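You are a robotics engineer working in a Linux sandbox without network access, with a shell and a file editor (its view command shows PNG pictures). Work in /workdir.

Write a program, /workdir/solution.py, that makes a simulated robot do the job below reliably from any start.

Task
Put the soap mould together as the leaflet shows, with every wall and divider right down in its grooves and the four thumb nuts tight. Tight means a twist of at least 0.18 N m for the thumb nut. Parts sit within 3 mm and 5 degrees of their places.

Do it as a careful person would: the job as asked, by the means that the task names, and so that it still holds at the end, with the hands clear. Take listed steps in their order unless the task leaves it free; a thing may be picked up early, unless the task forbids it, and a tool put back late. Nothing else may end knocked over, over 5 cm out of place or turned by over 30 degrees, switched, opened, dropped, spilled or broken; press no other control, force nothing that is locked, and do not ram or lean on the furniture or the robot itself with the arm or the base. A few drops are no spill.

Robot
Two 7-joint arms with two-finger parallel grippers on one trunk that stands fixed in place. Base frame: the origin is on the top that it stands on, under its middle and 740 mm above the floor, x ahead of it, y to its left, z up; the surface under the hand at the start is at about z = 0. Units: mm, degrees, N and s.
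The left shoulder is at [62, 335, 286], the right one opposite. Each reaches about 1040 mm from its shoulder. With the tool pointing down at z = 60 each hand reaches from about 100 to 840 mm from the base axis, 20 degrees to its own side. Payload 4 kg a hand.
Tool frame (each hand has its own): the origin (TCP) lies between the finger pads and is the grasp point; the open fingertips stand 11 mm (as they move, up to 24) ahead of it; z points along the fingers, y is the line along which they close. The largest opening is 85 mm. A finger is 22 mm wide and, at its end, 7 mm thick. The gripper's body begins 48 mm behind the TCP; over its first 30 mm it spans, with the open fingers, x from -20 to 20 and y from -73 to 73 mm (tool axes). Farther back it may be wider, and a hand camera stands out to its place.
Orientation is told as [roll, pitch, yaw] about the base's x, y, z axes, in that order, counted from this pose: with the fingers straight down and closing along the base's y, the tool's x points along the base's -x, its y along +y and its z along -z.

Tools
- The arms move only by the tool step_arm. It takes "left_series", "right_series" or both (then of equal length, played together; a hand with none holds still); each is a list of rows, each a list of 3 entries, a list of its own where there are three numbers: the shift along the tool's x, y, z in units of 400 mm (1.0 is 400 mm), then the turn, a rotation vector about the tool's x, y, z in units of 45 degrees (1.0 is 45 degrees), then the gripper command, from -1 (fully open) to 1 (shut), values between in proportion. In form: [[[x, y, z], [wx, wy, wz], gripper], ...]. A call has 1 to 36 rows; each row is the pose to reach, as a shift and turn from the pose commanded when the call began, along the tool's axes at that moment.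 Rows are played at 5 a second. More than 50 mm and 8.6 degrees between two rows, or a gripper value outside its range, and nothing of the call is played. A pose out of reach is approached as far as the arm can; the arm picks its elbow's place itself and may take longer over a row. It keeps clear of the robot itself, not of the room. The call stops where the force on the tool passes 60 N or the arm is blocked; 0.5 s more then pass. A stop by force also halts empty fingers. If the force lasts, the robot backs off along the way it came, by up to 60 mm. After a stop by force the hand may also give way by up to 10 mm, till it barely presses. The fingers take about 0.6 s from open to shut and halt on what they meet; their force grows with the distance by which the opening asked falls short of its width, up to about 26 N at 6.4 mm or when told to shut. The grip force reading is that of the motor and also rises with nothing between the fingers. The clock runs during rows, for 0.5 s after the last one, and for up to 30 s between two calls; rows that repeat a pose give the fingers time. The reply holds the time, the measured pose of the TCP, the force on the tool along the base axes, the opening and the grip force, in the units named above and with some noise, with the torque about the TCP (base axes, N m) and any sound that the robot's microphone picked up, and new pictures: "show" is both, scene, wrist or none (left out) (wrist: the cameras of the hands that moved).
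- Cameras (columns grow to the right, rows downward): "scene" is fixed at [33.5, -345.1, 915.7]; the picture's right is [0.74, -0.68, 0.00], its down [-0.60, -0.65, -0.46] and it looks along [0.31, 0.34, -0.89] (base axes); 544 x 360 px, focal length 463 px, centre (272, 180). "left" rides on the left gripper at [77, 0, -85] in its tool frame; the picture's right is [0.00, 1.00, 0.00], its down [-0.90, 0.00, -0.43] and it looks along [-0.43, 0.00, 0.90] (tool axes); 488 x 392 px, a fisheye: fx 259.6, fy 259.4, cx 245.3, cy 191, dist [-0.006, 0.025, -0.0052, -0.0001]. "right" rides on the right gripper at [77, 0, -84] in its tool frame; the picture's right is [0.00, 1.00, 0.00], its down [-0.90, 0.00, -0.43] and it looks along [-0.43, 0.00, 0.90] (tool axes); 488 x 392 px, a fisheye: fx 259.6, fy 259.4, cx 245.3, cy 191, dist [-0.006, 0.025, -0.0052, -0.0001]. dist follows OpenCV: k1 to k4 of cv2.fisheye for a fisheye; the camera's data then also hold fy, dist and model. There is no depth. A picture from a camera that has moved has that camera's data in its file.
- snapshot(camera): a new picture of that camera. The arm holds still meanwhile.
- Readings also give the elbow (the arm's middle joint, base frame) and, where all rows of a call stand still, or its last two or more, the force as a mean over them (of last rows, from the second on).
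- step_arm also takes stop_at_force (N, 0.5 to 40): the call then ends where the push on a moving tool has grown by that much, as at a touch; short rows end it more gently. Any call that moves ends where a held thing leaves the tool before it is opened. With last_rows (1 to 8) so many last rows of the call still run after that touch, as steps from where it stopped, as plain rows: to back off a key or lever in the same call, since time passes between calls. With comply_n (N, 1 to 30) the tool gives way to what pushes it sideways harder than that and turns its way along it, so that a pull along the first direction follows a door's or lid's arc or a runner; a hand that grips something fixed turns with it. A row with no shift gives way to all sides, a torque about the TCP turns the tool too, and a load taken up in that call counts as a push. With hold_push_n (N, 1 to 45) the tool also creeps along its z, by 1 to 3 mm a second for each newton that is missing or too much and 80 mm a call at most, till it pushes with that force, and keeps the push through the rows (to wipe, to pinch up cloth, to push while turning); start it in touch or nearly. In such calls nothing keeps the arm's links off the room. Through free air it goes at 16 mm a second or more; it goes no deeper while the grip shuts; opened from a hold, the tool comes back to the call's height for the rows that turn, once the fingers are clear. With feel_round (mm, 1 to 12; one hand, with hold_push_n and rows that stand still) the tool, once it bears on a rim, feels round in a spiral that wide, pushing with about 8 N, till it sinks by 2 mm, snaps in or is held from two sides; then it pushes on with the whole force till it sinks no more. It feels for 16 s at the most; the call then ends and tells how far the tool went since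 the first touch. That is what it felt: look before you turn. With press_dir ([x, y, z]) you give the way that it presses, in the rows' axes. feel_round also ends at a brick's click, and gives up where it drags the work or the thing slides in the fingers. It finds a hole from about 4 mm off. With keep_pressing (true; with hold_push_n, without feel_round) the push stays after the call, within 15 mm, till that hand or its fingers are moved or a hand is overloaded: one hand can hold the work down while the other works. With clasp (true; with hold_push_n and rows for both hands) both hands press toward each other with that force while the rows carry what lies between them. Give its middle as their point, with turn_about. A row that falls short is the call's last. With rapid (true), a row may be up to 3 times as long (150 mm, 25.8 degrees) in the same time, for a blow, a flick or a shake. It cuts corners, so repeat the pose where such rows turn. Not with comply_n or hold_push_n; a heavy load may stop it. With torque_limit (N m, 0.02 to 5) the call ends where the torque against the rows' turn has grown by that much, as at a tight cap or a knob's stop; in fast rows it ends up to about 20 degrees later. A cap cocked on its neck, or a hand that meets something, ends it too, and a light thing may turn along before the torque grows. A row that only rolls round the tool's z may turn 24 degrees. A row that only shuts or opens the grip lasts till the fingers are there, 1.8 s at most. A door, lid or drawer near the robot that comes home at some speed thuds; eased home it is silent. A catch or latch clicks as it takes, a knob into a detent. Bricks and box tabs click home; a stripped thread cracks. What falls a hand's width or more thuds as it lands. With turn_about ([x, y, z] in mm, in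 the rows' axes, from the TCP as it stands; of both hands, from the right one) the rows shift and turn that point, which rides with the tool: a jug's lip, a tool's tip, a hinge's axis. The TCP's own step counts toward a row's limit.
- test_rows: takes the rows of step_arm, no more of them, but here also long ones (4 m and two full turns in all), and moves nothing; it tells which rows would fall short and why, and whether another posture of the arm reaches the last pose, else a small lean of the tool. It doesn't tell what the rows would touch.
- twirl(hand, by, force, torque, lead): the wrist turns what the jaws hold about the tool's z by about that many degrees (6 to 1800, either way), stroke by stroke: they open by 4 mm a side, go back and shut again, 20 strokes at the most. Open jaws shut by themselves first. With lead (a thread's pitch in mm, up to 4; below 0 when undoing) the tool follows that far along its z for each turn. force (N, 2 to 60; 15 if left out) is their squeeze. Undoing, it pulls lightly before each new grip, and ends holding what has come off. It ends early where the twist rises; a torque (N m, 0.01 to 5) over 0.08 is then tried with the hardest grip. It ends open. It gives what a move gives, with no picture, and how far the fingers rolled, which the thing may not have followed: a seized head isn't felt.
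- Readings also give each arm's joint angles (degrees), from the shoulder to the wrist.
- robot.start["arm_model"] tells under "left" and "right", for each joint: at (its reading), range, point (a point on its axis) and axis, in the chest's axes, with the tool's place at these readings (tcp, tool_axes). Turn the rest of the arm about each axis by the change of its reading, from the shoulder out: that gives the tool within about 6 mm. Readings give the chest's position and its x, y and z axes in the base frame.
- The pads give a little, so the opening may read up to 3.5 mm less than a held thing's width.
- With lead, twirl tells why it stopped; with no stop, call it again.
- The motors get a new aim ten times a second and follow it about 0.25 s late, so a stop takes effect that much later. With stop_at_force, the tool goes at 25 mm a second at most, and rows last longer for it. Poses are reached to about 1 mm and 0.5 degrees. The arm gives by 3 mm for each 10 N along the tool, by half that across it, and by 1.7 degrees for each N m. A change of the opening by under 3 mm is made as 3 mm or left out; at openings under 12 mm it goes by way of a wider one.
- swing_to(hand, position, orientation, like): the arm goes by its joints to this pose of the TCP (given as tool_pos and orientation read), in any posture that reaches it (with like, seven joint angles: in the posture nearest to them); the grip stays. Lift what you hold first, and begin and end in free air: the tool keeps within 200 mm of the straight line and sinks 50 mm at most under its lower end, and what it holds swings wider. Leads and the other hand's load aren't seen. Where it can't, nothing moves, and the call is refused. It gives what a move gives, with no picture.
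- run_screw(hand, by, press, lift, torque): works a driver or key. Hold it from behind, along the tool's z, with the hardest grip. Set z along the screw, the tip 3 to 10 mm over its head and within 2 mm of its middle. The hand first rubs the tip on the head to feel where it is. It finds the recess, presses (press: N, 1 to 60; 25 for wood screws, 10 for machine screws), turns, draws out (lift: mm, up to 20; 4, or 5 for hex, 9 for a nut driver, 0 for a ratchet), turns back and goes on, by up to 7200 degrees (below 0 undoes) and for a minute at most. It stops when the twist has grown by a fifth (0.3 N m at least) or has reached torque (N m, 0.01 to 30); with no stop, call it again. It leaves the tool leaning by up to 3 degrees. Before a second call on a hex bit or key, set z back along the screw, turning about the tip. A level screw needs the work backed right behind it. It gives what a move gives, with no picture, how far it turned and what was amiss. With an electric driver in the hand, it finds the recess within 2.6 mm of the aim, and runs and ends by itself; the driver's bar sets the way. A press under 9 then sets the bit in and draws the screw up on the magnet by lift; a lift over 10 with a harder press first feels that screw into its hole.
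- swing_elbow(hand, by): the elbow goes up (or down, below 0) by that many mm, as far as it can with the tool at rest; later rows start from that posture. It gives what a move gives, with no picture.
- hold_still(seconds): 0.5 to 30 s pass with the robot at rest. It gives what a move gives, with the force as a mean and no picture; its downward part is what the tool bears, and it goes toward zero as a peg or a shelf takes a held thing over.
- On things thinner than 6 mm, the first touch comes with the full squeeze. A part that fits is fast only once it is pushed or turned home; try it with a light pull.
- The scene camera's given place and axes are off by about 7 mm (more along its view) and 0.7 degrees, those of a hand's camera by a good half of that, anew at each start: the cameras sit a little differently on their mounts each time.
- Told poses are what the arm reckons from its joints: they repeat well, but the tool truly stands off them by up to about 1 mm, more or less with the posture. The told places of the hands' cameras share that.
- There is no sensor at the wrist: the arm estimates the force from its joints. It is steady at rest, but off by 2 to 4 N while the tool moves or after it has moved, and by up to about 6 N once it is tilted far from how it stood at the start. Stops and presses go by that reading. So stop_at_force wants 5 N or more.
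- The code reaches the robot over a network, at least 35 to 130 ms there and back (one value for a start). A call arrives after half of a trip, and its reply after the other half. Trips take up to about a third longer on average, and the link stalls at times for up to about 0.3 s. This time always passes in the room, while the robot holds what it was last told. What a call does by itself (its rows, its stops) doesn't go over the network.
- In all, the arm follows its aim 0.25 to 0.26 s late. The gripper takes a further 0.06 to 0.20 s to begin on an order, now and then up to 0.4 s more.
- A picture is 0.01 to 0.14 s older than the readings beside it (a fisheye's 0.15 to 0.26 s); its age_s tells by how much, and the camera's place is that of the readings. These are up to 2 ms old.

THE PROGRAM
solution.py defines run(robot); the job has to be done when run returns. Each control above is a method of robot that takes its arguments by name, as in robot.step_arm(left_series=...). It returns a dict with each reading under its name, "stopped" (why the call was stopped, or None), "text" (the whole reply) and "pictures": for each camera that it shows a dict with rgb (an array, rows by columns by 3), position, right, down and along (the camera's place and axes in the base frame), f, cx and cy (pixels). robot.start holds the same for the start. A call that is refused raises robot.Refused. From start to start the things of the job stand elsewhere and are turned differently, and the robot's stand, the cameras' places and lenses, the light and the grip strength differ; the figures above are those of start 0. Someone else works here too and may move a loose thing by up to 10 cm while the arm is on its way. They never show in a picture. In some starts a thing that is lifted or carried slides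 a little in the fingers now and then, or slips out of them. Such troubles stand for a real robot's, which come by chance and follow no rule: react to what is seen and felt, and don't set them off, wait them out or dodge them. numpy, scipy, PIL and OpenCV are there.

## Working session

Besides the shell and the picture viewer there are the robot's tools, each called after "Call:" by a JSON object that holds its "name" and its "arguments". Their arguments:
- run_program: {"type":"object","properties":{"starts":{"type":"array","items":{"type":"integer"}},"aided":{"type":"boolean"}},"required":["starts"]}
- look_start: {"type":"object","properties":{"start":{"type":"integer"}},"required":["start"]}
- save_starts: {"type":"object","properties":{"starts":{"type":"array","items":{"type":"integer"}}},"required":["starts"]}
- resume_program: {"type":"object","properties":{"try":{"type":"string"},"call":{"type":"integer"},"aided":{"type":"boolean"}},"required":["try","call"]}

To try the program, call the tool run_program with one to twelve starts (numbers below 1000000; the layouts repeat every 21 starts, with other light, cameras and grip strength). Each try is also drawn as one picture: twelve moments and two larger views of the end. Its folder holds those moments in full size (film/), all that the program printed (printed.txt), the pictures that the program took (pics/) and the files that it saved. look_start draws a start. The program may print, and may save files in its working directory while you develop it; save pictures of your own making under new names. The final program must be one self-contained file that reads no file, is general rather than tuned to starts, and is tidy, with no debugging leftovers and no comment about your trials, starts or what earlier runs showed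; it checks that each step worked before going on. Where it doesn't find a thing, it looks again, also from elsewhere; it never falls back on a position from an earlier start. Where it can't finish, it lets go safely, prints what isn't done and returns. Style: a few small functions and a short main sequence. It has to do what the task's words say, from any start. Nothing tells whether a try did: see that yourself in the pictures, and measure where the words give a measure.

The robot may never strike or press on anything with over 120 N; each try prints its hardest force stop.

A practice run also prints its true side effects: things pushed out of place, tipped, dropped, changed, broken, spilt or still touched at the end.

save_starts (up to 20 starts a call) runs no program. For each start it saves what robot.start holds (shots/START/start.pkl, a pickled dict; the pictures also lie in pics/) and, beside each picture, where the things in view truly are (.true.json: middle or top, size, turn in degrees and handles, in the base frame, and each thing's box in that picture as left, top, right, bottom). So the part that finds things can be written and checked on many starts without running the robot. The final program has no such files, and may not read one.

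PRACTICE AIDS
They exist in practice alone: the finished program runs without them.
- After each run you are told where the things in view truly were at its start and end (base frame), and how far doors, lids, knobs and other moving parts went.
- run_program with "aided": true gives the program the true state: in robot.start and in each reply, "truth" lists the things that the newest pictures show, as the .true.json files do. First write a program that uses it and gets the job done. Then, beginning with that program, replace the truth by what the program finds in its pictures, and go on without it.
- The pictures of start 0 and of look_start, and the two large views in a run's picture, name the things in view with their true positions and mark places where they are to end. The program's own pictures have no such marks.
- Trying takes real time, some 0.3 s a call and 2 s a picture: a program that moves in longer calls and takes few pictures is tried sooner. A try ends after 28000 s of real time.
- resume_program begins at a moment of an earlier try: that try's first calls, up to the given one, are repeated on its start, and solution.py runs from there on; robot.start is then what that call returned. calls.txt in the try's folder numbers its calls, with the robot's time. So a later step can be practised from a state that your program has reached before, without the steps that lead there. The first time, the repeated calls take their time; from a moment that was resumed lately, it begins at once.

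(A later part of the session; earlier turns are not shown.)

View /workdir/v/all0.png

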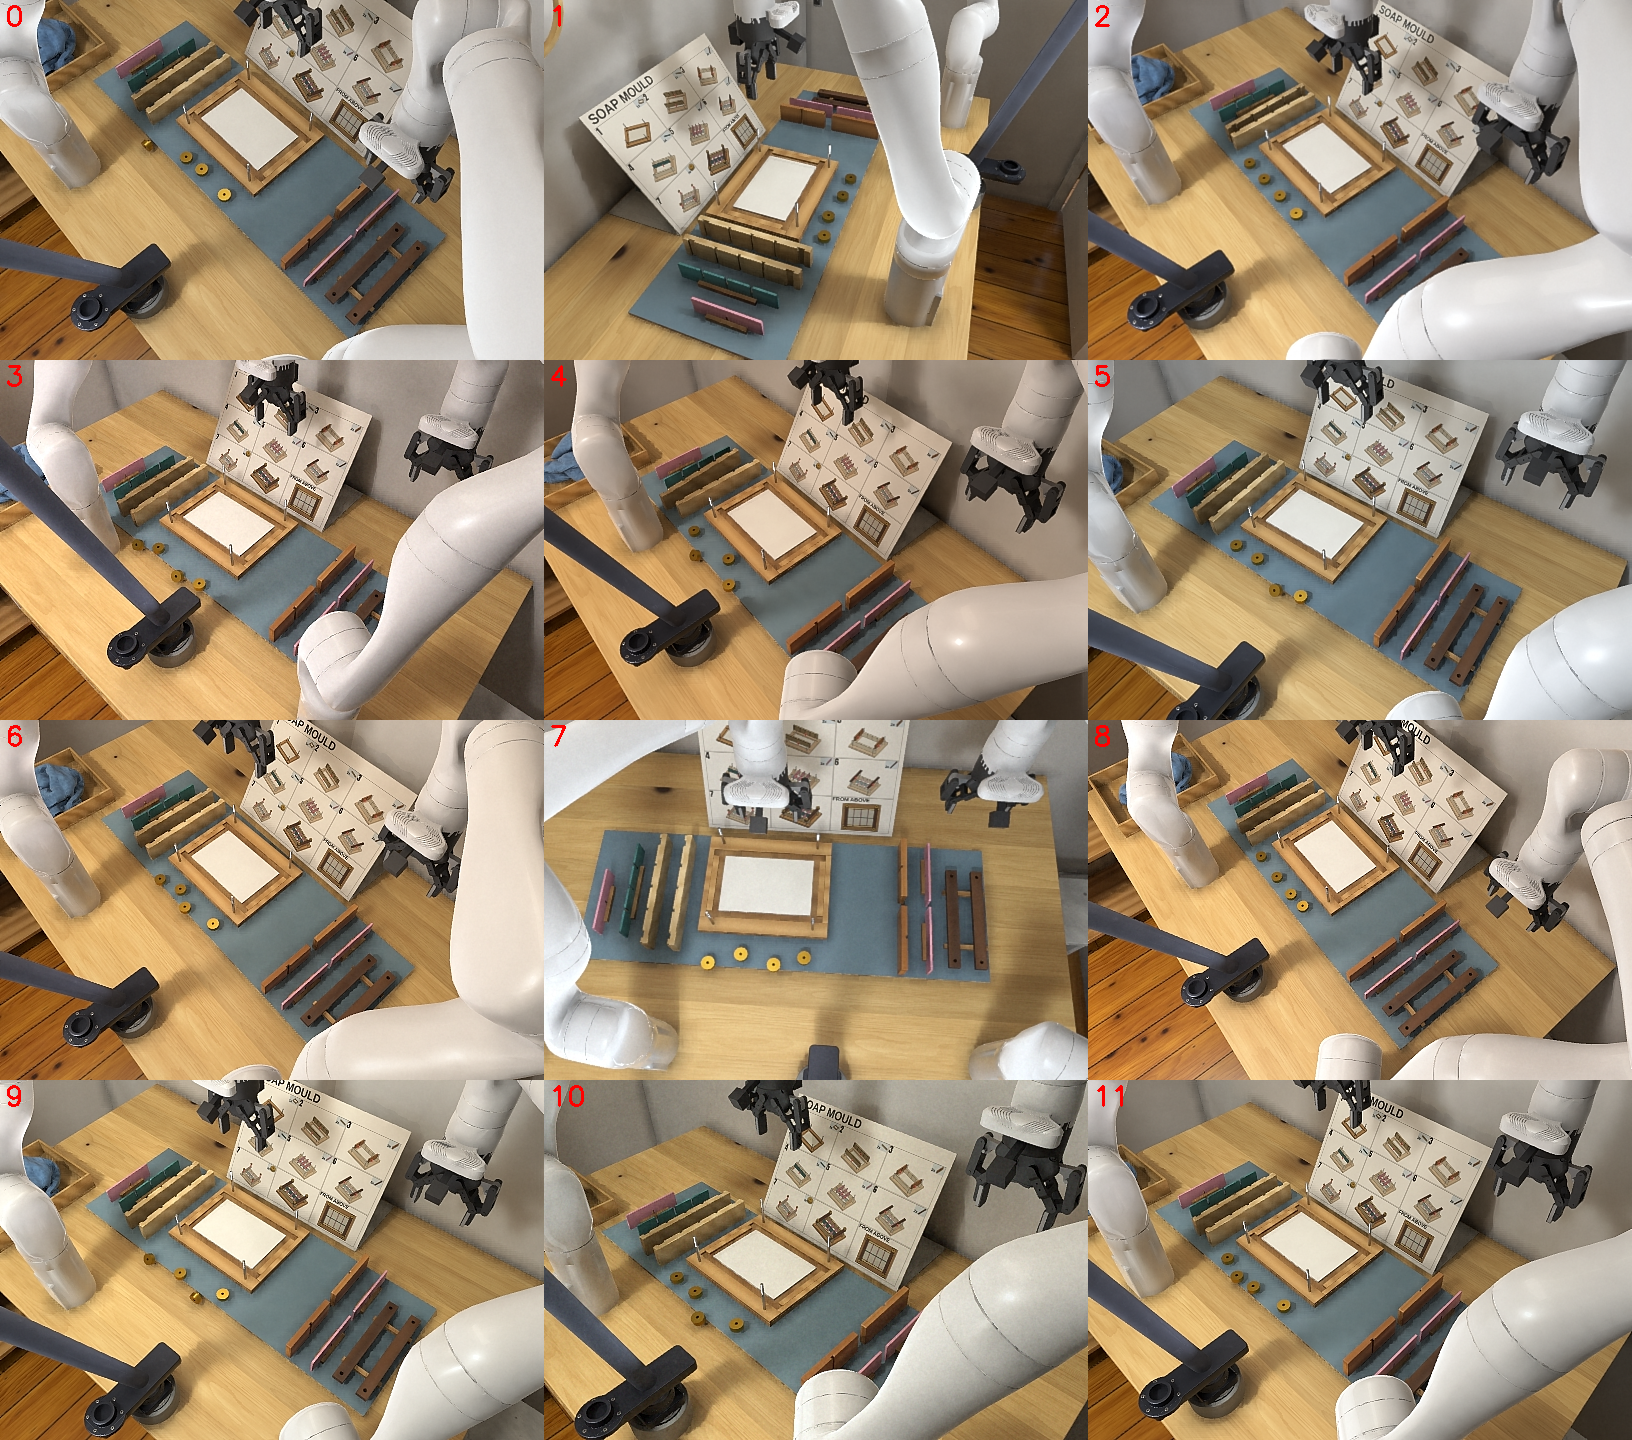

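View /workdir/v/all1.png

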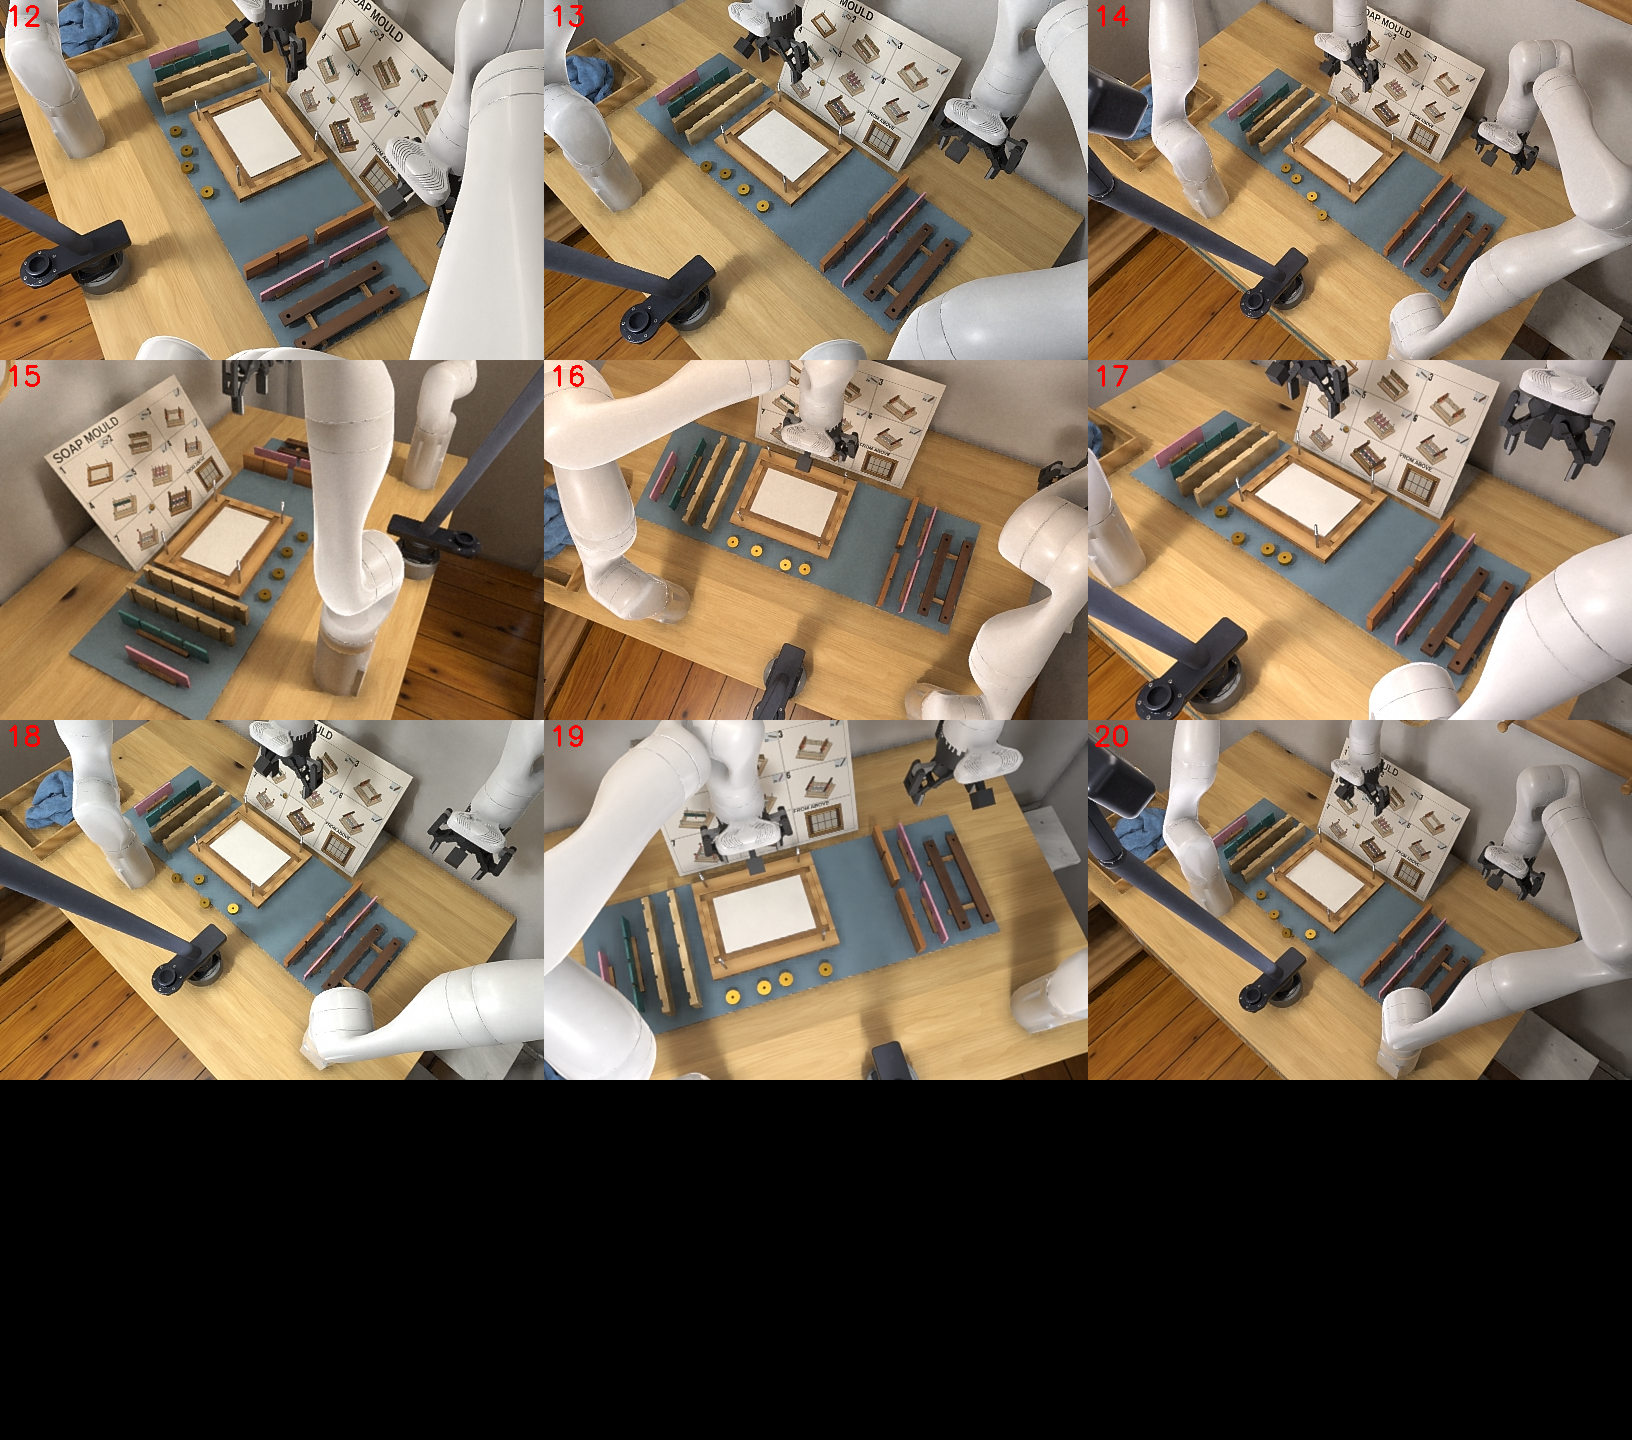

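```bash
cd /workdir; python3 - <<'E'
import json,pickle,numpy as np
for s in range(21):
    t={}
    for c in ('scene','left','right'):
        for x in json.load(open(f'/workdir/shots/{s}/pics/000_{c}.true.json'))['things']:
            t[(x['name'],tuple(x['centre']))]=x
    d=pickle.load(open(f'shots/{s}/start.pkl','rb'))
    by={}
    for x in t.values(): by.setdefault(x['name'],[]).append(x)
    b=by['mould base'][0]
    print('---',s,'L',d['left_tool_pos'],d['left_orientation'],'R',d['right_tool_pos'],d['right_orientation'],'base',b['centre'],b['yaw'])
    a=np.radians(b['yaw']+90);R=np.array([[np.cos(a),np.sin(a)],[-np.sin(a),np.cos(a)]])
    out=[]
    for n,l in by.items():
        if n in('mould base',): continue
        out.append(n.split()[0][:2]+n.split()[1][:2]+' '+'; '.join('%d,%d,%d y%d%s'%(*(R@(np.array(x['centre'][:2])-b['centre'][:2])).round(),x['centre'][2],(x['yaw']-b['yaw']-90+180)%360-180,(' T%d'%x['tilt'] if x['tilt'] else '')) for x in l))
    print('   '+' | '.join(out))
E
```

```text
--- 0 L [453.3, 79.2, 322.4] [0.0, -0.1, 0.0] R [402.3, -222.7, 280.0] [0.0, 0.0, 0.0] base [405.0, 139.0, 53.0] -89.0
   lowa -29,231,34 y0; -29,177,34 y0 | enwa -109,-289,34 y-180; 47,-290,34 y0 | clba -52,-397,25 y-90; -52,-451,25 y-90 | lodi -29,286,30 y0 | shdi -105,-344,30 y0; 43,-345,30 y0; -59,340,30 y0 | thnu -195,134,13 y97 T90; -155,41,17 y-90; -150,-7,17 y115; -156,-89,17 y-90 | mole 244,-24,133 y-92
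--- 1 L [450.9, 91.9, 258.1] [0.0, 0.1, 0.2] R [414.7, -199.0, 354.1] [0.1, -0.1, 0.0] base [410.0, 140.0, 53.0] -90.0
   lowa -30,230,34 y0; -30,176,34 y0 | enwa -108,-290,34 y-180; 48,-290,34 y0 | clba -50,-398,25 y-90; -50,-452,25 y-90 | lodi -30,285,30 y0 | shdi -104,-345,30 y0; 44,-345,30 y0; -60,340,30 y0 | thnu -155,105,17 y-90; -145,48,17 y88; -155,-25,17 y-90; -155,-90,17 y-90 | mole 233,-15,133 y-90
--- 2 L [451.0, 89.0, 275.6] [0.0, 0.0, 0.0] R [474.6, -264.4, 317.7] [0.0, 0.0, 0.0] base [410.0, 140.0, 53.0] -90.0
   lowa -27,217,34 y-177; -30,176,34 y0 | enwa -108,-290,34 y-180; 48,-290,34 y0 | clba -50,-398,25 y-90; -50,-452,25 y-90 | lodi -30,285,30 y0 | shdi -104,-345,30 y0; 44,-345,30 y0; -60,340,30 y0 | thnu -155,105,17 y-90; -155,40,17 y-90; -155,-25,17 y-90; -155,-90,17 y-90 | mole 241,-64,133 y-90
--- 3 L [447.1, 108.0, 256.3] [0.0, 0.1, 0.2] R [473.6, -265.8, 266.7] [0.0, 0.0, 0.0] base [310.0, 140.0, 53.0] -90.0
   lowa -30,230,34 y0; -30,176,34 y0 | enwa -108,-290,34 y-180; 48,-290,34 y0 | clba -50,-398,25 y-90; -50,-452,25 y-90 | lodi -30,285,30 y0 | shdi -104,-345,30 y0; 44,-345,30 y0; -60,340,30 y0 | thnu -189,119,12 y93 T44; -168,68,17 y-108; -189,-23,12 y85 T50; -178,-83,17 y22 | mole 238,23,133 y-90
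--- 4 L [452.7, 83.1, 310.0] [0.0, -0.1, 0.0] R [452.1, -301.4, 321.9] [0.0, 0.1, -0.2] base [310.0, 140.0, 53.0] -90.0
   lowa -46,239,34 y6; -30,176,34 y0 | enwa -108,-290,34 y-180; 48,-290,34 y0 | clba -50,-398,25 y-90; -50,-452,25 y-90 | lodi -30,285,30 y0 | shdi -104,-345,30 y0; 44,-345,30 y0; -60,340,30 y0 | thnu -155,105,17 y-90; -188,44,12 y131 T44; -140,-22,17 y-102; -179,-82,17 y27 | mole 235,-45,133 y-90
--- 5 L [452.9, 75.4, 348.9] [0.0, 0.0, -0.1] R [463.0, -284.5, 338.6] [0.1, 0.0, 0.0] base [410.0, 140.0, 53.0] -90.0
   lowa -30,230,34 y0; -30,176,34 y0 | enwa -108,-290,34 y-180; 48,-290,34 y0 | clba -50,-398,25 y-90; -50,-452,25 y-90 | lodi -30,285,30 y0 | shdi -104,-345,30 y0; 44,-345,30 y0; -60,340,30 y0 | thnu -155,105,17 y-90; -155,40,17 y-90; -189,-44,11 y149 T45; -176,-101,17 y-136 | mole 235,-45,133 y-90
--- 6 L [440.3, 132.4, 347.4] [0.0, 0.1, 0.0] R [485.6, -242.8, 321.1] [0.0, 0.1, 0.0] base [401.0, 146.0, 53.0] 92.0
   lowa 13,-225,34 y178; 15,-171,34 y178 | enwa 109,292,34 y-2; -47,298,34 y178 | clba 55,402,25 y88; 57,456,25 y88 | lodi 11,-280,30 y178 | shdi 107,347,30 y178; -41,353,30 y178; 39,-336,30 y178 | thnu 163,-98,17 y-170; 145,-39,17 y88; 168,9,17 y-19; 149,91,17 y88 | mole -242,59,133 y88
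--- 7 L [443.6, 122.0, 264.5] [0.0, 0.0, 0.0] R [485.8, -242.7, 250.1] [0.0, 0.1, 0.0] base [403.0, 141.0, 53.0] -90.0
   lowa -31,230,34 y0; -31,176,34 y0 | enwa -106,-290,34 y-180; 50,-289,34 y0 | clba -47,-398,25 y-90; -47,-452,25 y-90 | lodi -31,285,30 y0 | shdi -101,-345,30 y0; 47,-344,30 y0; -62,340,30 y0 | thnu -177,104,17 y124; -155,39,17 y-90; -172,-30,17 y-177; -154,-91,17 y-90 | mole 242,-59,133 y-89
--- 8 L [453.8, 73.8, 349.3] [0.0, 0.0, 0.0] R [457.9, -293.2, 261.1] [0.0, -0.1, -0.1] base [360.0, 140.0, 53.0] -90.0
   lowa -30,230,34 y0; -30,176,34 y0 | enwa -108,-290,34 y-180; 48,-290,34 y0 | clba -50,-398,25 y-90; -50,-452,25 y-90 | lodi -30,285,30 y0 | shdi -104,-345,30 y0; 44,-345,30 y0; -60,340,30 y0 | thnu -153,120,17 y-84; -155,40,17 y-90; -155,-25,17 y-90; -151,-72,17 y129 | mole 234,-36,133 y-90
--- 9 L [441.2, 130.3, 295.1] [0.0, 0.1, 0.0] R [514.9, -263.5, 288.1] [-0.1, -0.1, -0.1] base [408.0, 134.0, 53.0] -91.0
   lowa -31,230,34 y0; -30,177,34 y0 | enwa -106,-290,34 y-180; 50,-289,34 y0 | clba -48,-398,25 y-90; -48,-452,25 y-90 | lodi -31,286,30 y0 | shdi -102,-345,30 y0; 46,-344,30 y0; -61,340,30 y0 | thnu -188,117,12 y146 T52; -174,24,17 y53; -194,-46,13 y-84 T90; -154,-91,17 y-90 | mole 238,-35,133 y-89
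--- 10 L [434.5, 149.7, 293.3] [0.0, 0.0, -0.2] R [448.2, -307.5, 334.2] [0.0, -0.1, 0.0] base [360.0, 140.0, 53.0] -90.0
   lowa -30,230,34 y0; -30,176,34 y0 | enwa -108,-290,34 y-180; 48,-290,34 y0 | clba -50,-398,25 y-90; -50,-452,25 y-90 | lodi -30,285,30 y0 | shdi -104,-345,30 y0; 44,-345,30 y0; -60,340,30 y0 | thnu -155,105,17 y-90; -155,40,17 y-90; -190,-16,10 y123 T14; -155,-90,17 y-90 | mole 235,-45,133 y-90
--- 11 L [444.2, 119.0, 336.8] [0.0, 0.0, -0.1] R [472.7, -268.7, 327.8] [0.0, -0.1, -0.1] base [360.0, 140.0, 53.0] -90.0
   lowa -30,230,34 y0; -30,176,34 y0 | enwa -108,-290,34 y-180; 48,-290,34 y0 | clba -50,-398,25 y-90; -50,-452,25 y-90 | lodi -30,285,30 y0 | shdi -104,-345,30 y0; 44,-345,30 y0; -60,340,30 y0 | thnu -155,105,17 y-90; -173,46,17 y5; -167,-4,17 y56; -155,-90,17 y-90 | mole 235,-45,133 y-90
--- 12 L [448.4, 102.1, 260.9] [0.0, 0.0, 0.0] R [455.7, -297.1, 295.6] [0.0, -0.1, -0.1] base [410.0, 138.0, 53.0] -90.0
   lowa -31,230,34 y0; -31,176,34 y0 | enwa -107,-290,34 y-180; 49,-290,34 y0 | clba -49,-398,25 y-90; -49,-452,25 y-90 | lodi -31,285,30 y0 | shdi -103,-345,30 y0; 45,-345,30 y0; -61,340,30 y0 | thnu -155,105,17 y-90; -155,40,17 y-90; -172,-2,17 y-96; -161,-83,17 y-80 | mobo -30,-45,11 y-90
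--- 13 L [434.0, 151.9, 255.5] [-0.1, 0.0, -0.1] R [476.8, -260.5, 282.6] [0.0, 0.0, 0.0] base [410.0, 140.0, 53.0] -90.0
   lowa -30,230,34 y0; -30,176,34 y0 | enwa -108,-290,34 y-180; 48,-290,34 y0 | clba -50,-398,25 y-90; -50,-452,25 y-90 | lodi -30,285,30 y0 | shdi -104,-345,30 y0; 44,-345,30 y0; -60,340,30 y0 | thnu -172,90,17 y-107; -155,40,17 y-90; -155,-25,17 y-90; -155,-90,17 y-90 | mobo -30,-45,11 y-90
--- 14 L [439.0, 134.9, 300.1] [0.0, 0.0, -0.2] R [478.8, -256.9, 264.0] [-0.2, 0.0, 0.0] base [405.0, 144.0, 53.0] -91.0
   lowa -29,231,34 y0; -29,177,34 y0 | enwa -109,-289,34 y-180; 47,-290,34 y0 | clba -51,-398,25 y-90; -51,-452,25 y-90 | lodi -29,286,30 y0 | shdi -105,-344,30 y0; 43,-345,30 y0; -59,340,30 y0 | thnu -148,87,17 y2; -155,40,17 y-90; -169,-31,17 y-82; -191,-87,10 y132 T13 | mole 242,-23,133 y-89
--- 15 L [368.7, 74.2, 354.4] [0.0, 0.2, -0.1] R [415.0, -198.2, 340.7] [0.0, -0.1, -0.1] base [410.0, 140.0, 53.0] -90.0
   lowa -30,230,34 y0; -30,176,34 y0 | enwa -108,-290,34 y-180; 48,-290,34 y0 | clba -50,-398,25 y-90; -50,-452,25 y-90 | lodi -30,285,30 y0 | shdi -104,-345,30 y0; 44,-345,30 y0; -60,340,30 y0 | thnu -155,105,17 y-90; -155,40,17 y-90; -144,-27,17 y-70; -155,-90,17 y-90 | mobo -30,-45,11 y-90
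--- 16 L [451.1, 87.8, 296.8] [0.0, 0.0, 0.0] R [554.6, -410.6, 255.4] [-0.1, 0.1, 0.2] base [410.0, 140.0, 53.0] -90.0
   lowa -30,230,34 y0; -30,176,34 y0 | enwa -108,-290,34 y-180; 48,-290,34 y0 | clba -50,-398,25 y-90; -50,-452,25 y-90 | lodi -30,285,30 y0 | shdi -104,-345,30 y0; 44,-345,30 y0; -60,340,30 y0 | thnu -155,105,17 y-90; -155,40,17 y-90; -162,-41,17 y56; -155,-90,17 y-90 | mole 237,-40,133 y-90
--- 17 L [440.1, 132.4, 259.9] [0.0, 0.0, -0.1] R [466.7, -278.3, 328.4] [0.0, 0.0, -0.1] base [410.0, 140.0, 53.0] -90.0
   lowa -30,230,34 y0; -30,176,34 y0 | enwa -108,-290,34 y-180; 48,-290,34 y0 | clba -50,-398,25 y-90; -50,-452,25 y-90 | lodi -30,285,30 y0 | shdi -104,-345,30 y0; 44,-345,30 y0; -60,340,30 y0 | thnu -140,124,17 y-81; -170,43,17 y137; -155,-25,17 y-90; -151,-67,17 y-3 | mobo -30,-45,11 y-90
--- 18 L [371.5, 59.8, 299.8] [0.0, 0.0, 0.1] R [450.7, -304.2, 282.2] [0.0, -0.1, -0.1] base [310.0, 140.0, 53.0] -90.0
   lowa -30,230,34 y0; -30,176,34 y0 | enwa -108,-290,34 y-180; 48,-290,34 y0 | clba -50,-398,25 y-90; -50,-452,25 y-90 | lodi -30,285,30 y0 | shdi -104,-345,30 y0; 44,-345,30 y0; -60,340,30 y0 | thnu -189,92,12 y50 T41; -155,40,17 y-90; -189,-20,10 y23 T15; -155,-90,17 y-90 | mole 235,-45,133 y-90
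--- 19 L [438.7, 137.1, 255.5] [0.0, 0.0, 0.0] R [417.6, -193.2, 323.2] [0.0, -0.1, 0.0] base [404.0, 146.0, 53.0] -90.0
   lowa -31,230,34 y0; -31,176,34 y0 | enwa -106,-291,34 y-180; 50,-290,34 y0 | clba -47,-398,25 y-90; -47,-452,25 y-90 | lodi -32,285,30 y0 | shdi -102,-346,30 y0; 46,-345,30 y0; -62,340,30 y0 | thnu -155,104,17 y-90; -155,39,17 y-90; -151,-8,17 y-158; -154,-91,17 y-90 | mobo -29,-45,11 y-90
--- 20 L [446.2, 110.5, 255.5] [0.0, 0.0, -0.1] R [450.6, -303.9, 273.4] [0.0, 0.0, -0.1] base [310.0, 140.0, 53.0] -90.0
   lowa -30,230,34 y0; -30,176,34 y0 | enwa -108,-290,34 y-180; 48,-290,34 y0 | clba -50,-398,25 y-90; -50,-452,25 y-90 | lodi -30,285,30 y0 | shdi -104,-345,30 y0; 44,-345,30 y0; -60,340,30 y0 | thnu -155,105,17 y-90; -176,30,17 y33; -189,-35,11 y-159 T43; -155,-90,17 y-90 | mole 235,-45,133 y-90
```

```bash
cd /workdir; python3 - <<'E'
import json
for s in (12,13,15,17,19):
  for c in ('scene','left','right'):
    for x in json.load(open(f'/workdir/shots/{s}/pics/000_{c}.true.json'))['things']:
        if x['name'].startswith('mould'): print(s,c,x)
E
python3 -c "
import cv2,numpy as np
for s in (12,13,15):
  for c in ('scene','left','right'):
    im=cv2.imread(f'shots/{s}/pics/000_{c}.png')
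    cv2.imwrite(f'v/s{s}_{c}.png',cv2.resize(im,None,fx=2.5,fy=2.5,interpolation=cv2.INTER_CUBIC))
"
```

```text
12 scene {'name': 'mould base', 'centre': [410.0, 138.0, 53.0], 'size': [270.0, 220.0, 88.0], 'yaw': -90.0, 'tilt': 0, 'foot_top_z': [9.0, 97.0], 'box': [188, 70, 328, 203]}
12 scene {'name': 'mould board', 'centre': [380.0, 93.0, 11.0], 'size': [860.0, 300.0, 21.0], 'yaw': -90.0, 'tilt': 0, 'foot_top_z': [0.0, 21.0], 'box': [127, 30, 428, 352]}
12 left {'name': 'mould base', 'centre': [410.0, 138.0, 53.0], 'size': [270.0, 220.0, 88.0], 'yaw': -90.0, 'tilt': 0, 'foot_top_z': [9.0, 97.0], 'box': [155, 26, 406, 208]}
12 left {'name': 'mould board', 'centre': [380.0, 93.0, 11.0], 'size': [860.0, 300.0, 21.0], 'yaw': -90.0, 'tilt': 0, 'foot_top_z': [0.0, 21.0], 'box': [-32, 32, 521, 193]}
12 right {'name': 'mould base', 'centre': [410.0, 138.0, 53.0], 'size': [270.0, 220.0, 88.0], 'yaw': -90.0, 'tilt': 0, 'foot_top_z': [9.0, 97.0], 'box': [398, 37, 546, 190]}
12 right {'name': 'mould board', 'centre': [380.0, 93.0, 11.0], 'size': [860.0, 300.0, 21.0], 'yaw': -90.0, 'tilt': 0, 'foot_top_z': [0.0, 21.0], 'box': [212, -22, 546, 185]}
13 scene {'name': 'mould base', 'centre': [410.0, 140.0, 53.0], 'size': [270.0, 220.0, 88.0], 'yaw': -90.0, 'tilt': 0, 'foot_top_z': [9.0, 97.0], 'box': [170, 82, 309, 207]}
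13 scene {'name': 'mould board', 'centre': [380.0, 95.0, 11.0], 'size': [860.0, 300.0, 21.0], 'yaw': -90.0, 'tilt': 0, 'foot_top_z': [0.0, 21.0], 'box': [90, 53, 428, 336]}
13 left {'name': 'mould base', 'centre': [410.0, 140.0, 53.0], 'size': [270.0, 220.0, 88.0], 'yaw': -90.0, 'tilt': 0, 'foot_top_z': [9.0, 97.0], 'box': [115, 39, 361, 216]}
13 left {'name': 'mould board', 'centre': [380.0, 95.0, 11.0], 'size': [860.0, 300.0, 21.0], 'yaw': -90.0, 'tilt': 0, 'foot_top_z': [0.0, 21.0], 'box': [-42, 32, 505, 198]}
13 right {'name': 'mould base', 'centre': [410.0, 140.0, 53.0], 'size': [270.0, 220.0, 88.0], 'yaw': -90.0, 'tilt': 0, 'foot_top_z': [9.0, 97.0], 'box': [384, 4, 546, 179]}
13 right {'name': 'mould board', 'centre': [380.0, 95.0, 11.0], 'size': [860.0, 300.0, 21.0], 'yaw': -90.0, 'tilt': 0, 'foot_top_z': [0.0, 21.0], 'box': [175, -44, 546, 176]}
15 scene {'name': 'mould base', 'centre': [410.0, 140.0, 53.0], 'size': [270.0, 220.0, 88.0], 'yaw': -90.0, 'tilt': 0, 'foot_top_z': [9.0, 97.0], 'box': [154, 119, 293, 240]}
15 scene {'name': 'mould board', 'centre': [380.0, 95.0, 11.0], 'size': [860.0, 300.0, 21.0], 'yaw': -90.0, 'tilt': 0, 'foot_top_z': [0.0, 21.0], 'box': [69, 78, 314, 360]}
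15 left {'name': 'mould base', 'centre': [410.0, 140.0, 53.0], 'size': [270.0, 220.0, 88.0], 'yaw': -90.0, 'tilt': 0, 'foot_top_z': [9.0, 97.0], 'box': [200, 79, 379, 221]}
15 left {'name': 'mould board', 'centre': [380.0, 95.0, 11.0], 'size': [860.0, 300.0, 21.0], 'yaw': -90.0, 'tilt': 0, 'foot_top_z': [0.0, 21.0], 'box': [22, 65, 485, 204]}
15 right {'name': 'mould base', 'centre': [410.0, 140.0, 53.0], 'size': [270.0, 220.0, 88.0], 'yaw': -90.0, 'tilt': 0, 'foot_top_z': [9.0, 97.0], 'box': [344, 61, 504, 199]}
15 right {'name': 'mould board', 'centre': [380.0, 95.0, 11.0], 'size': [860.0, 300.0, 21.0], 'yaw': -90.0, 'tilt': 0, 'foot_top_z': [0.0, 21.0], 'box': [144, 19, 545, 190]}
17 scene {'name': 'mould base', 'centre': [410.0, 140.0, 53.0], 'size': [270.0, 220.0, 88.0], 'yaw': -90.0, 'tilt': 0, 'foot_top_z': [9.0, 97.0], 'box': [139, 70, 299, 205]}
17 scene {'name': 'mould board', 'centre': [380.0, 95.0, 11.0], 'size': [860.0, 300.0, 21.0], 'yaw': -90.0, 'tilt': 0, 'foot_top_z': [0.0, 21.0], 'box': [41, 50, 443, 333]}
17 left {'name': 'mould base', 'centre': [410.0, 140.0, 53.0], 'size': [270.0, 220.0, 88.0], 'yaw': -90.0, 'tilt': 0, 'foot_top_z': [9.0, 97.0], 'box': [125, 31, 377, 210]}
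17 left {'name': 'mould board', 'centre': [380.0, 95.0, 11.0], 'size': [860.0, 300.0, 21.0], 'yaw': -90.0, 'tilt': 0, 'foot_top_z': [0.0, 21.0], 'box': [-43, 28, 512, 194]}
17 right {'name': 'mould base', 'centre': [410.0, 140.0, 53.0], 'size': [270.0, 220.0, 88.0], 'yaw': -90.0, 'tilt': 0, 'foot_top_z': [9.0, 97.0], 'box': [383, 25, 544, 178]}
17 right {'name': 'mould board', 'centre': [380.0, 95.0, 11.0], 'size': [860.0, 300.0, 21.0], 'yaw': -90.0, 'tilt': 0, 'foot_top_z': [0.0, 21.0], 'box': [198, -24, 546, 175]}
19 scene {'name': 'mould base', 'centre': [404.0, 146.0, 53.0], 'size': [270.0, 220.0, 88.0], 'yaw': -90.0, 'tilt': 0, 'foot_top_z': [9.0, 97.0], 'box': [147, 126, 296, 261]}
19 scene {'name': 'mould board', 'centre': [375.0, 101.0, 11.0], 'size': [860.0, 300.0, 21.0], 'yaw': -90.0, 'tilt': 0, 'foot_top_z': [0.0, 21.0], 'box': [38, 94, 456, 316]}
19 left {'name': 'mould base', 'centre': [404.0, 146.0, 53.0], 'size': [270.0, 220.0, 88.0], 'yaw': -90.0, 'tilt': 0, 'foot_top_z': [9.0, 97.0], 'box': [126, 28, 381, 210]}
19 left {'name': 'mould board', 'centre': [375.0, 101.0, 11.0], 'size': [860.0, 300.0, 21.0], 'yaw': -90.0, 'tilt': 0, 'foot_top_z': [0.0, 21.0], 'box': [-44, 28, 514, 193]}
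19 right {'name': 'mould base', 'centre': [404.0, 146.0, 53.0], 'size': [270.0, 220.0, 88.0], 'yaw': -90.0, 'tilt': 0, 'foot_top_z': [9.0, 97.0], 'box': [349, 51, 516, 199]}
19 right {'name': 'mould board', 'centre': [375.0, 101.0, 11.0], 'size': [860.0, 300.0, 21.0], 'yaw': -90.0, 'tilt': 0, 'foot_top_z': [0.0, 21.0], 'box': [135, 8, 546, 192]}
```

Call:
{"name": "look_start", "arguments": {"start": 13}}

```text
t: 0.0
left_tool_pos: [434.0, 151.9, 255.5]
left_orientation: [-0.1, 0.0, -0.1]
left_ft_force: [0.0, 0.0, 0.0]
left_moment: [0.0, 0.0, 0.0]
left_width: 85.2
left_finger_force: 0.0
left_joint angles: [-6.6, 23.3, -45.0, 94.6, 17.3, 69.3, 137.7]
left_elbow: [220.1, 355.9, 673.9]
right_tool_pos: [476.8, -260.5, 282.6]
right_orientation: [0.0, 0.0, 0.0]
right_ft_force: [0.0, 0.0, 0.0]
right_moment: [0.0, 0.0, 0.0]
right_width: 85.2
right_finger_force: 0.1
right_joint angles: [-33.8, 33.1, -71.0, 89.3, 31.6, 80.3, 140.3]
right_elbow: [241.0, -462.9, 641.1]
chest position: [0.2, -0.0, 285.8]
chest axes: [[1.0, -0.0004, 0.0], [0.0004, 1.0, 0.0], [0.0, 0.0, 1.0]]
pictures: runs/003_start13/pics/000_scene.png, runs/003_start13/pics/000_right.png, runs/003_start13/pics/000_left.png
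```

View /workdir/v/s1_scene.png

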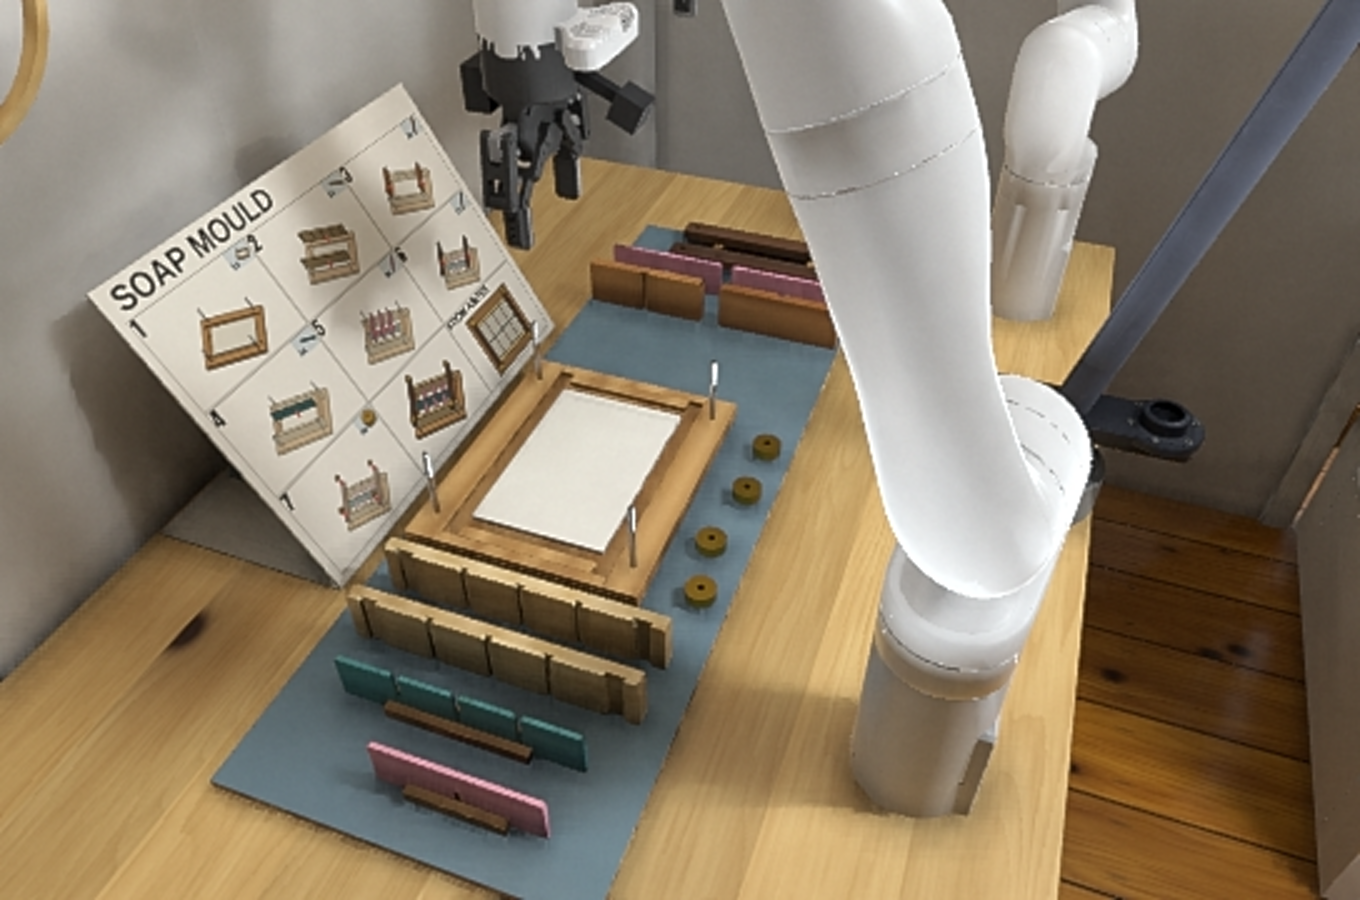

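```bash
cd /workdir; ls -R runs; python3 -c "
import cv2
im=cv2.imread('runs/003_start13/pics/000_scene.png')
cv2.imwrite('v/t.png',cv2.resize(im,None,fx=2.5,fy=2.5,interpolation=cv2.INTER_CUBIC))"
```

```text
runs:
003_start13

runs/003_start13:
pics

runs/003_start13/pics:
000_left.json
000_left.png
000_right.json
000_right.png
000_scene.json
000_scene.png
```

View /workdir/v/t.png

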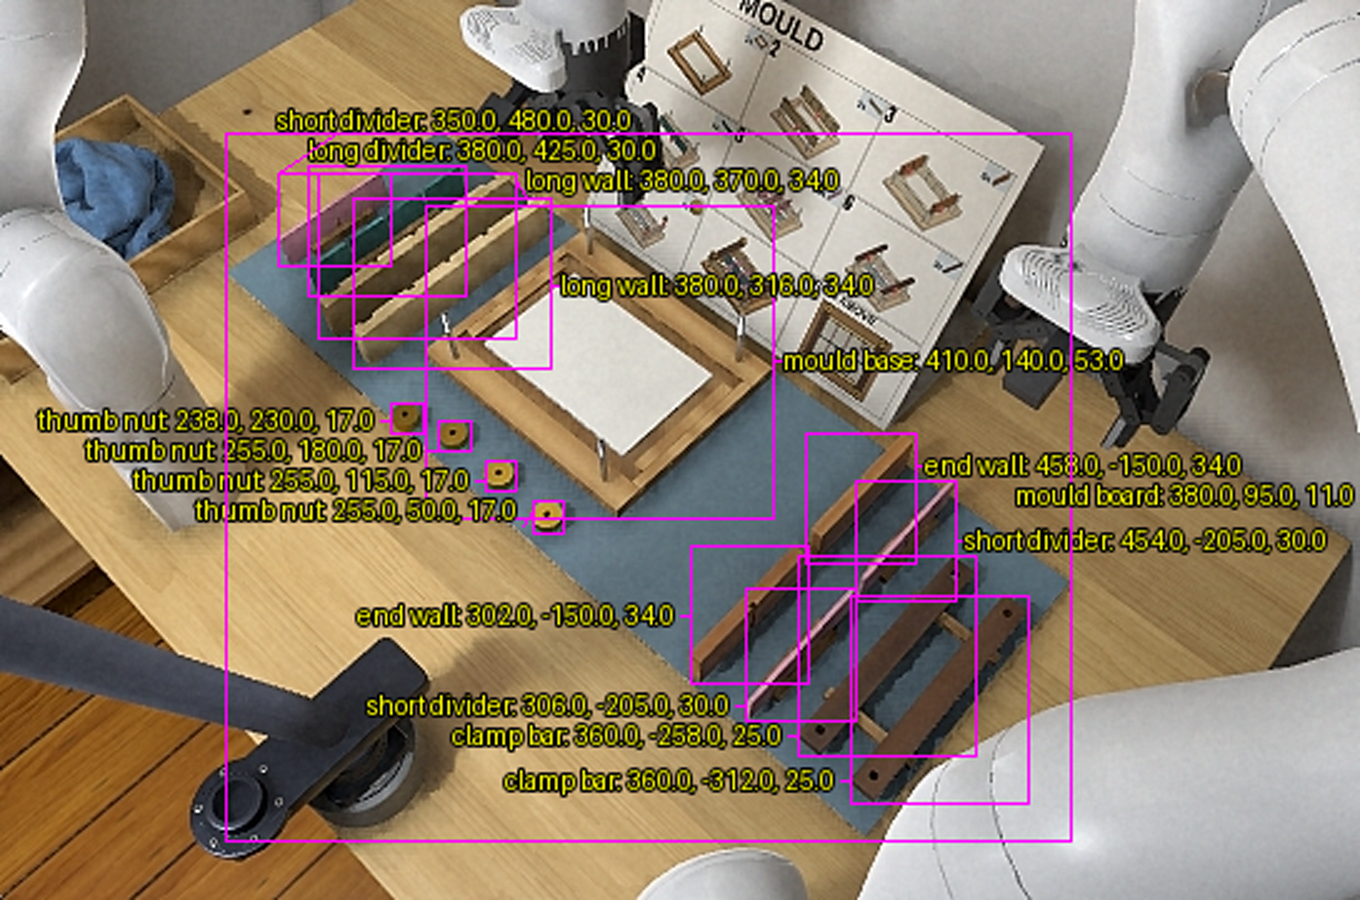

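```bash
mkdir -p /workdir/dev; cd /workdir; cat > dev/mini.py <<'E'
import numpy as np, cv2, pickle, os, time
from scipy.spatial.transform import Rotation as Rot
R0=np.diag([-1.,1.,-1.])
def rot(roll=0,pitch=0,yaw=0):
    return Rot.from_euler('xyz',[roll,pitch,yaw],degrees=True).as_matrix()@R0
class Arm:
    def __init__(s,robot,side):
        s.robot=robot; s.side=side; s.grip=-1.; s.read(robot.start); s.cp=s.p.copy(); s.cR=s.R.copy()
    def read(s,r):
        s.r=r; s.p=np.array(r[s.side+'_tool_pos'],float); s.R=rot(*r[s.side+'_orientation'])
        s.f=np.array(r[s.side+'_ft_force']); s.w=r[s.side+'_width']; s.j=r[s.side+'_joint angles']
    def go(s,p=None,R=None,grip=None,step=45,turn=8,hold=0,**kw):
        p=s.cp if p is None else np.array(p,float); R=s.cR if R is None else R
        if grip is not None: s.grip=grip
        while True:
            d=s.cR.T@(p-s.cp); w=Rot.from_matrix(s.cR.T@R).as_rotvec(degrees=True)
            n=max(1,int(np.ceil(max(np.linalg.norm(d)/step,np.linalg.norm(w)/turn))))
            m=min(n,36-hold)
            ks=[(i+1)/n for i in range(m)]+[m/n]*hold
            rows=[[list(d*k/400),list(w*k/45),s.grip] for k in ks]
            r=s.robot.step_arm(**{s.side+'_series':rows},**kw)
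            s.cp=s.cp+s.cR@d*ks[-1]; s.cR=s.cR@Rot.from_rotvec(w*ks[-1],degrees=True).as_matrix()
            s.read(r)
            if r['stopped']:
                print('STOP',r['stopped']); s.cp=s.p.copy(); s.cR=s.R.copy(); return r
            if m==n: return r
    def err(s):
        return np.round(s.p-s.cp,2), np.round(Rot.from_matrix(s.R@s.cR.T).as_rotvec(degrees=True),2)
    def snap(s):
        r=s.robot.snapshot(camera=s.side); s.read(r); return r['pictures'][s.side]
E
cat dev/mini.py > solution.py; cat >> solution.py <<'E'
def run(robot):
    print(os.getcwd(), os.listdir('.'), os.path.exists('/workdir/dev'))
    L=Arm(robot,'left'); Rr=Arm(robot,'right')
    print(robot.start.get('truth'))
    log=[]
    def shot(a,p,R,tag):
        r=a.go(p,R,hold=1); pic=a.snap()
        print(tag,a.err(),a.j,r['t'])
        log.append((tag,a.side,a.p,a.R,pic,a.r.get('truth')))
    # leaflet
    for y in (0,125,250):
        shot(L,[600,y,290],rot(0,-25,0),'leaf_hi')
    for y in (250,125,0):
        shot(L,[530,y,190],rot(0,-25,0),'leaf_lo')
    shot(L,[420,140,190],rot(),'base')
    print(L.r['text'])
    shot(L,[420,140,130],rot(),'base')
    shot(L,[340,230,125],rot(),'corner')
    shot(L,[340,230,125],rot(0,0,45),'corner')
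    shot(L,[290,215,60],rot(0,0,0),'nut')
    shot(L,[290,150,110],rot(0,0,0),'nut')
    shot(L,[310,345,100],rot(0,0,0),'lw')
    shot(L,[400,345,100],rot(0,0,0),'lw')
    shot(L,[380,450,90],rot(0,0,0),'ld')
    shot(L,[380,450,120],rot(0,0,-90),'ld')
    shot(L,[300,400,120],rot(0,0,-90),'lw')
    shot(Rr,[330,-175,100],rot(0,0,0),'ew')
    shot(Rr,[330,-285,80],rot(0,0,0),'cb')
    shot(Rr,[300,-170,100],rot(0,0,90),'ew')
    pickle.dump(log,open('log.pkl','wb'))
E
```

```text
(no output)
```

Call:
{"name": "run_program", "arguments": {"starts": [1], "aided": true}}

```text
start 1: the program crashed; ended at 2 s after 2 calls; force stops 0; side effects: none; picture: runs/004_start1/film.png
truly, at the start (base frame, mm): mould base middle [410.0, 140.0, 53.0], turned -90.0 degrees; long wall middle [380.0, 370.0, 34.0], turned 0.0 degrees; end wall middle [302.0, -150.0, 34.0], turned -180.0 degrees; clamp bar middle [360.0, -258.0, 25.0], turned -90.0 degrees; long wall middle [380.0, 316.0, 34.0], turned 0.0 degrees; end wall middle [458.0, -150.0, 34.0], turned 0.0 degrees; clamp bar middle [360.0, -312.0, 25.0], turned -90.0 degrees; long divider middle [380.0, 425.0, 30.0], turned 0.0 degrees; short divider middle [306.0, -205.0, 30.0], turned 0.0 degrees; short divider middle [454.0, -205.0, 30.0], turned 0.0 degrees; short divider middle [350.0, 480.0, 30.0], turned 0.0 degrees; thumb nut middle [255.0, 245.0, 17.0], turned -90.0 degrees; thumb nut middle [265.0, 188.0, 17.0], turned 88.0 degrees; thumb nut middle [255.0, 115.0, 17.0], turned -90.0 degrees; thumb nut middle [255.0, 50.0, 17.0], turned -90.0 degrees; mould leaflet middle [643.0, 125.0, 133.0], turned -90.0 degrees
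truly, at the end (base frame, mm): mould base middle [410.0, 140.0, 53.0], turned -90.0 degrees; long wall middle [380.0, 370.0, 34.0], turned 0.0 degrees; end wall middle [302.0, -150.0, 34.0], turned -180.0 degrees; clamp bar middle [360.0, -258.0, 25.0], turned -90.0 degrees; long wall middle [380.0, 316.0, 34.0], turned 0.0 degrees; end wall middle [458.0, -150.0, 34.0], turned 0.0 degrees; clamp bar middle [360.0, -312.0, 25.0], turned -90.0 degrees; long divider middle [380.0, 425.0, 30.0], turned 0.0 degrees; short divider middle [306.0, -205.0, 30.0], turned 0.0 degrees; short divider middle [454.0, -205.0, 30.0], turned 0.0 degrees; short divider middle [350.0, 480.0, 30.0], turned 0.0 degrees; thumb nut middle [255.0, 245.0, 17.0], turned -90.0 degrees; thumb nut middle [265.0, 188.0, 17.0], turned 88.0 degrees; thumb nut middle [255.0, 115.0, 17.0], turned -90.0 degrees; thumb nut middle [255.0, 50.0, 17.0], turned -90.0 degrees; mould leaflet middle [643.0, 125.0, 133.0], turned -90.0 degrees
'name': 'long wall', 'centre': [380.0, 316.0, 34.0], 'size': [246.0, 14.0, 50.0], 'yaw': 0.0, 'tilt': 0, 'foot_top_z': [9.0, 59.0]}, {'name': 'end wall', 'centre': [458.0, -150.0, 34.0], 'size': [135.0, 12.0, 50.0], 'yaw': 0.0, 'tilt': 0, 'foot_top_z': [9.0, 59.0]}, {'name': 'clamp bar', 'centre': [360.0, -312.0, 25.0], 'size': [24.0, 216.0, 12.0], 'yaw': -90.0, 'tilt': 0, 'foot_top_z': [19.0, 31.0]}, {'name': 'long divider', 'centre': [380.0, 425.0, 30.0], 'size': [203.0, 4.0, 42.0], 'yaw': 0.0, 'tilt': 0, 'foot_top_z': [9.0, 51.0]}, {'name': 'short divider', 'centre': [306.0, -205.0, 30.0], 'size': [135.0, 4.0, 42.0], 'yaw': 0.0, 'tilt': 0, 'foot_top_z': [9.0, 51.0]}, {'name': 'short divider', 'centre': [454.0, -205.0, 30.0], 'size': [135.0, 4.0, 42.0], 'yaw': 0.0, 'tilt':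 0, 'foot_top_z': [9.0, 51.0]}, {'name': 'short divider', 'centre': [350.0, 480.0, 30.0], 'size': [135.0, 4.0, 42.0], 'yaw': 0.0, 'tilt': 0, 'foot_top_z': [9.0, 51.0]}, {'name': 'thumb nut', 'centre': [255.0, 245.0, 17.0], 'size': [28.0, 28.0, 16.0], 'yaw': -90.0, 'tilt': 0, 'foot_top_z': [9.0, 25.0]}, {'name': 'thumb nut', 'centre': [265.0, 188.0, 17.0], 'size': [28.0, 28.0, 16.0], 'yaw': 88.0, 'tilt': 0, 'foot_top_z': [9.0, 25.0]}, {'name': 'thumb nut', 'centre': [255.0, 115.0, 17.0], 'size': [28.0, 28.0, 16.0], 'yaw': -90.0, 'tilt': 0, 'foot_top_z': [9.0, 25.0]}, {'name': 'thumb nut', 'centre': [255.0, 50.0, 17.0], 'size': [28.0, 28.0, 16.0], 'yaw': -90.0, 'tilt': 0, 'foot_top_z': [9.0, 25.0]}, {'name': 'mould leaflet', 'centre': [643.0, 125.0, 133.0], 'size': [420.0, 193.0, 265.0], 'yaw': -90.0, 'tilt': 0, 'foot_top_z': [0.0, 265.0]}]
Traceback (most recent call last):
  File "solution.py", line 42, in run
    shot(L,[600,y,290],rot(0,-25,0),'leaf_hi')
    ~~~~^^^^^^^^^^^^^^^^^^^^^^^^^^^^^^^^^^^^^^
  File "solution.py", line 37, in shot
    r=a.go(p,R,hold=1); pic=a.snap()
                            ~~~~~~^^
  File "solution.py", line 30, in snap
    r=s.robot.snapshot(camera=s.side); s.read(r); return r['pictures'][s.side]
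                                       ~~~~~~^^^
  File "solution.py", line 10, in read
    s.r=r; s.p=np.array(r[s.side+'_tool_pos'],float); s.R=rot(*r[s.side+'_orientation'])
                        ~^^^^^^^^^^^^^^^^^^^^
KeyError: 'left_tool_pos'
```

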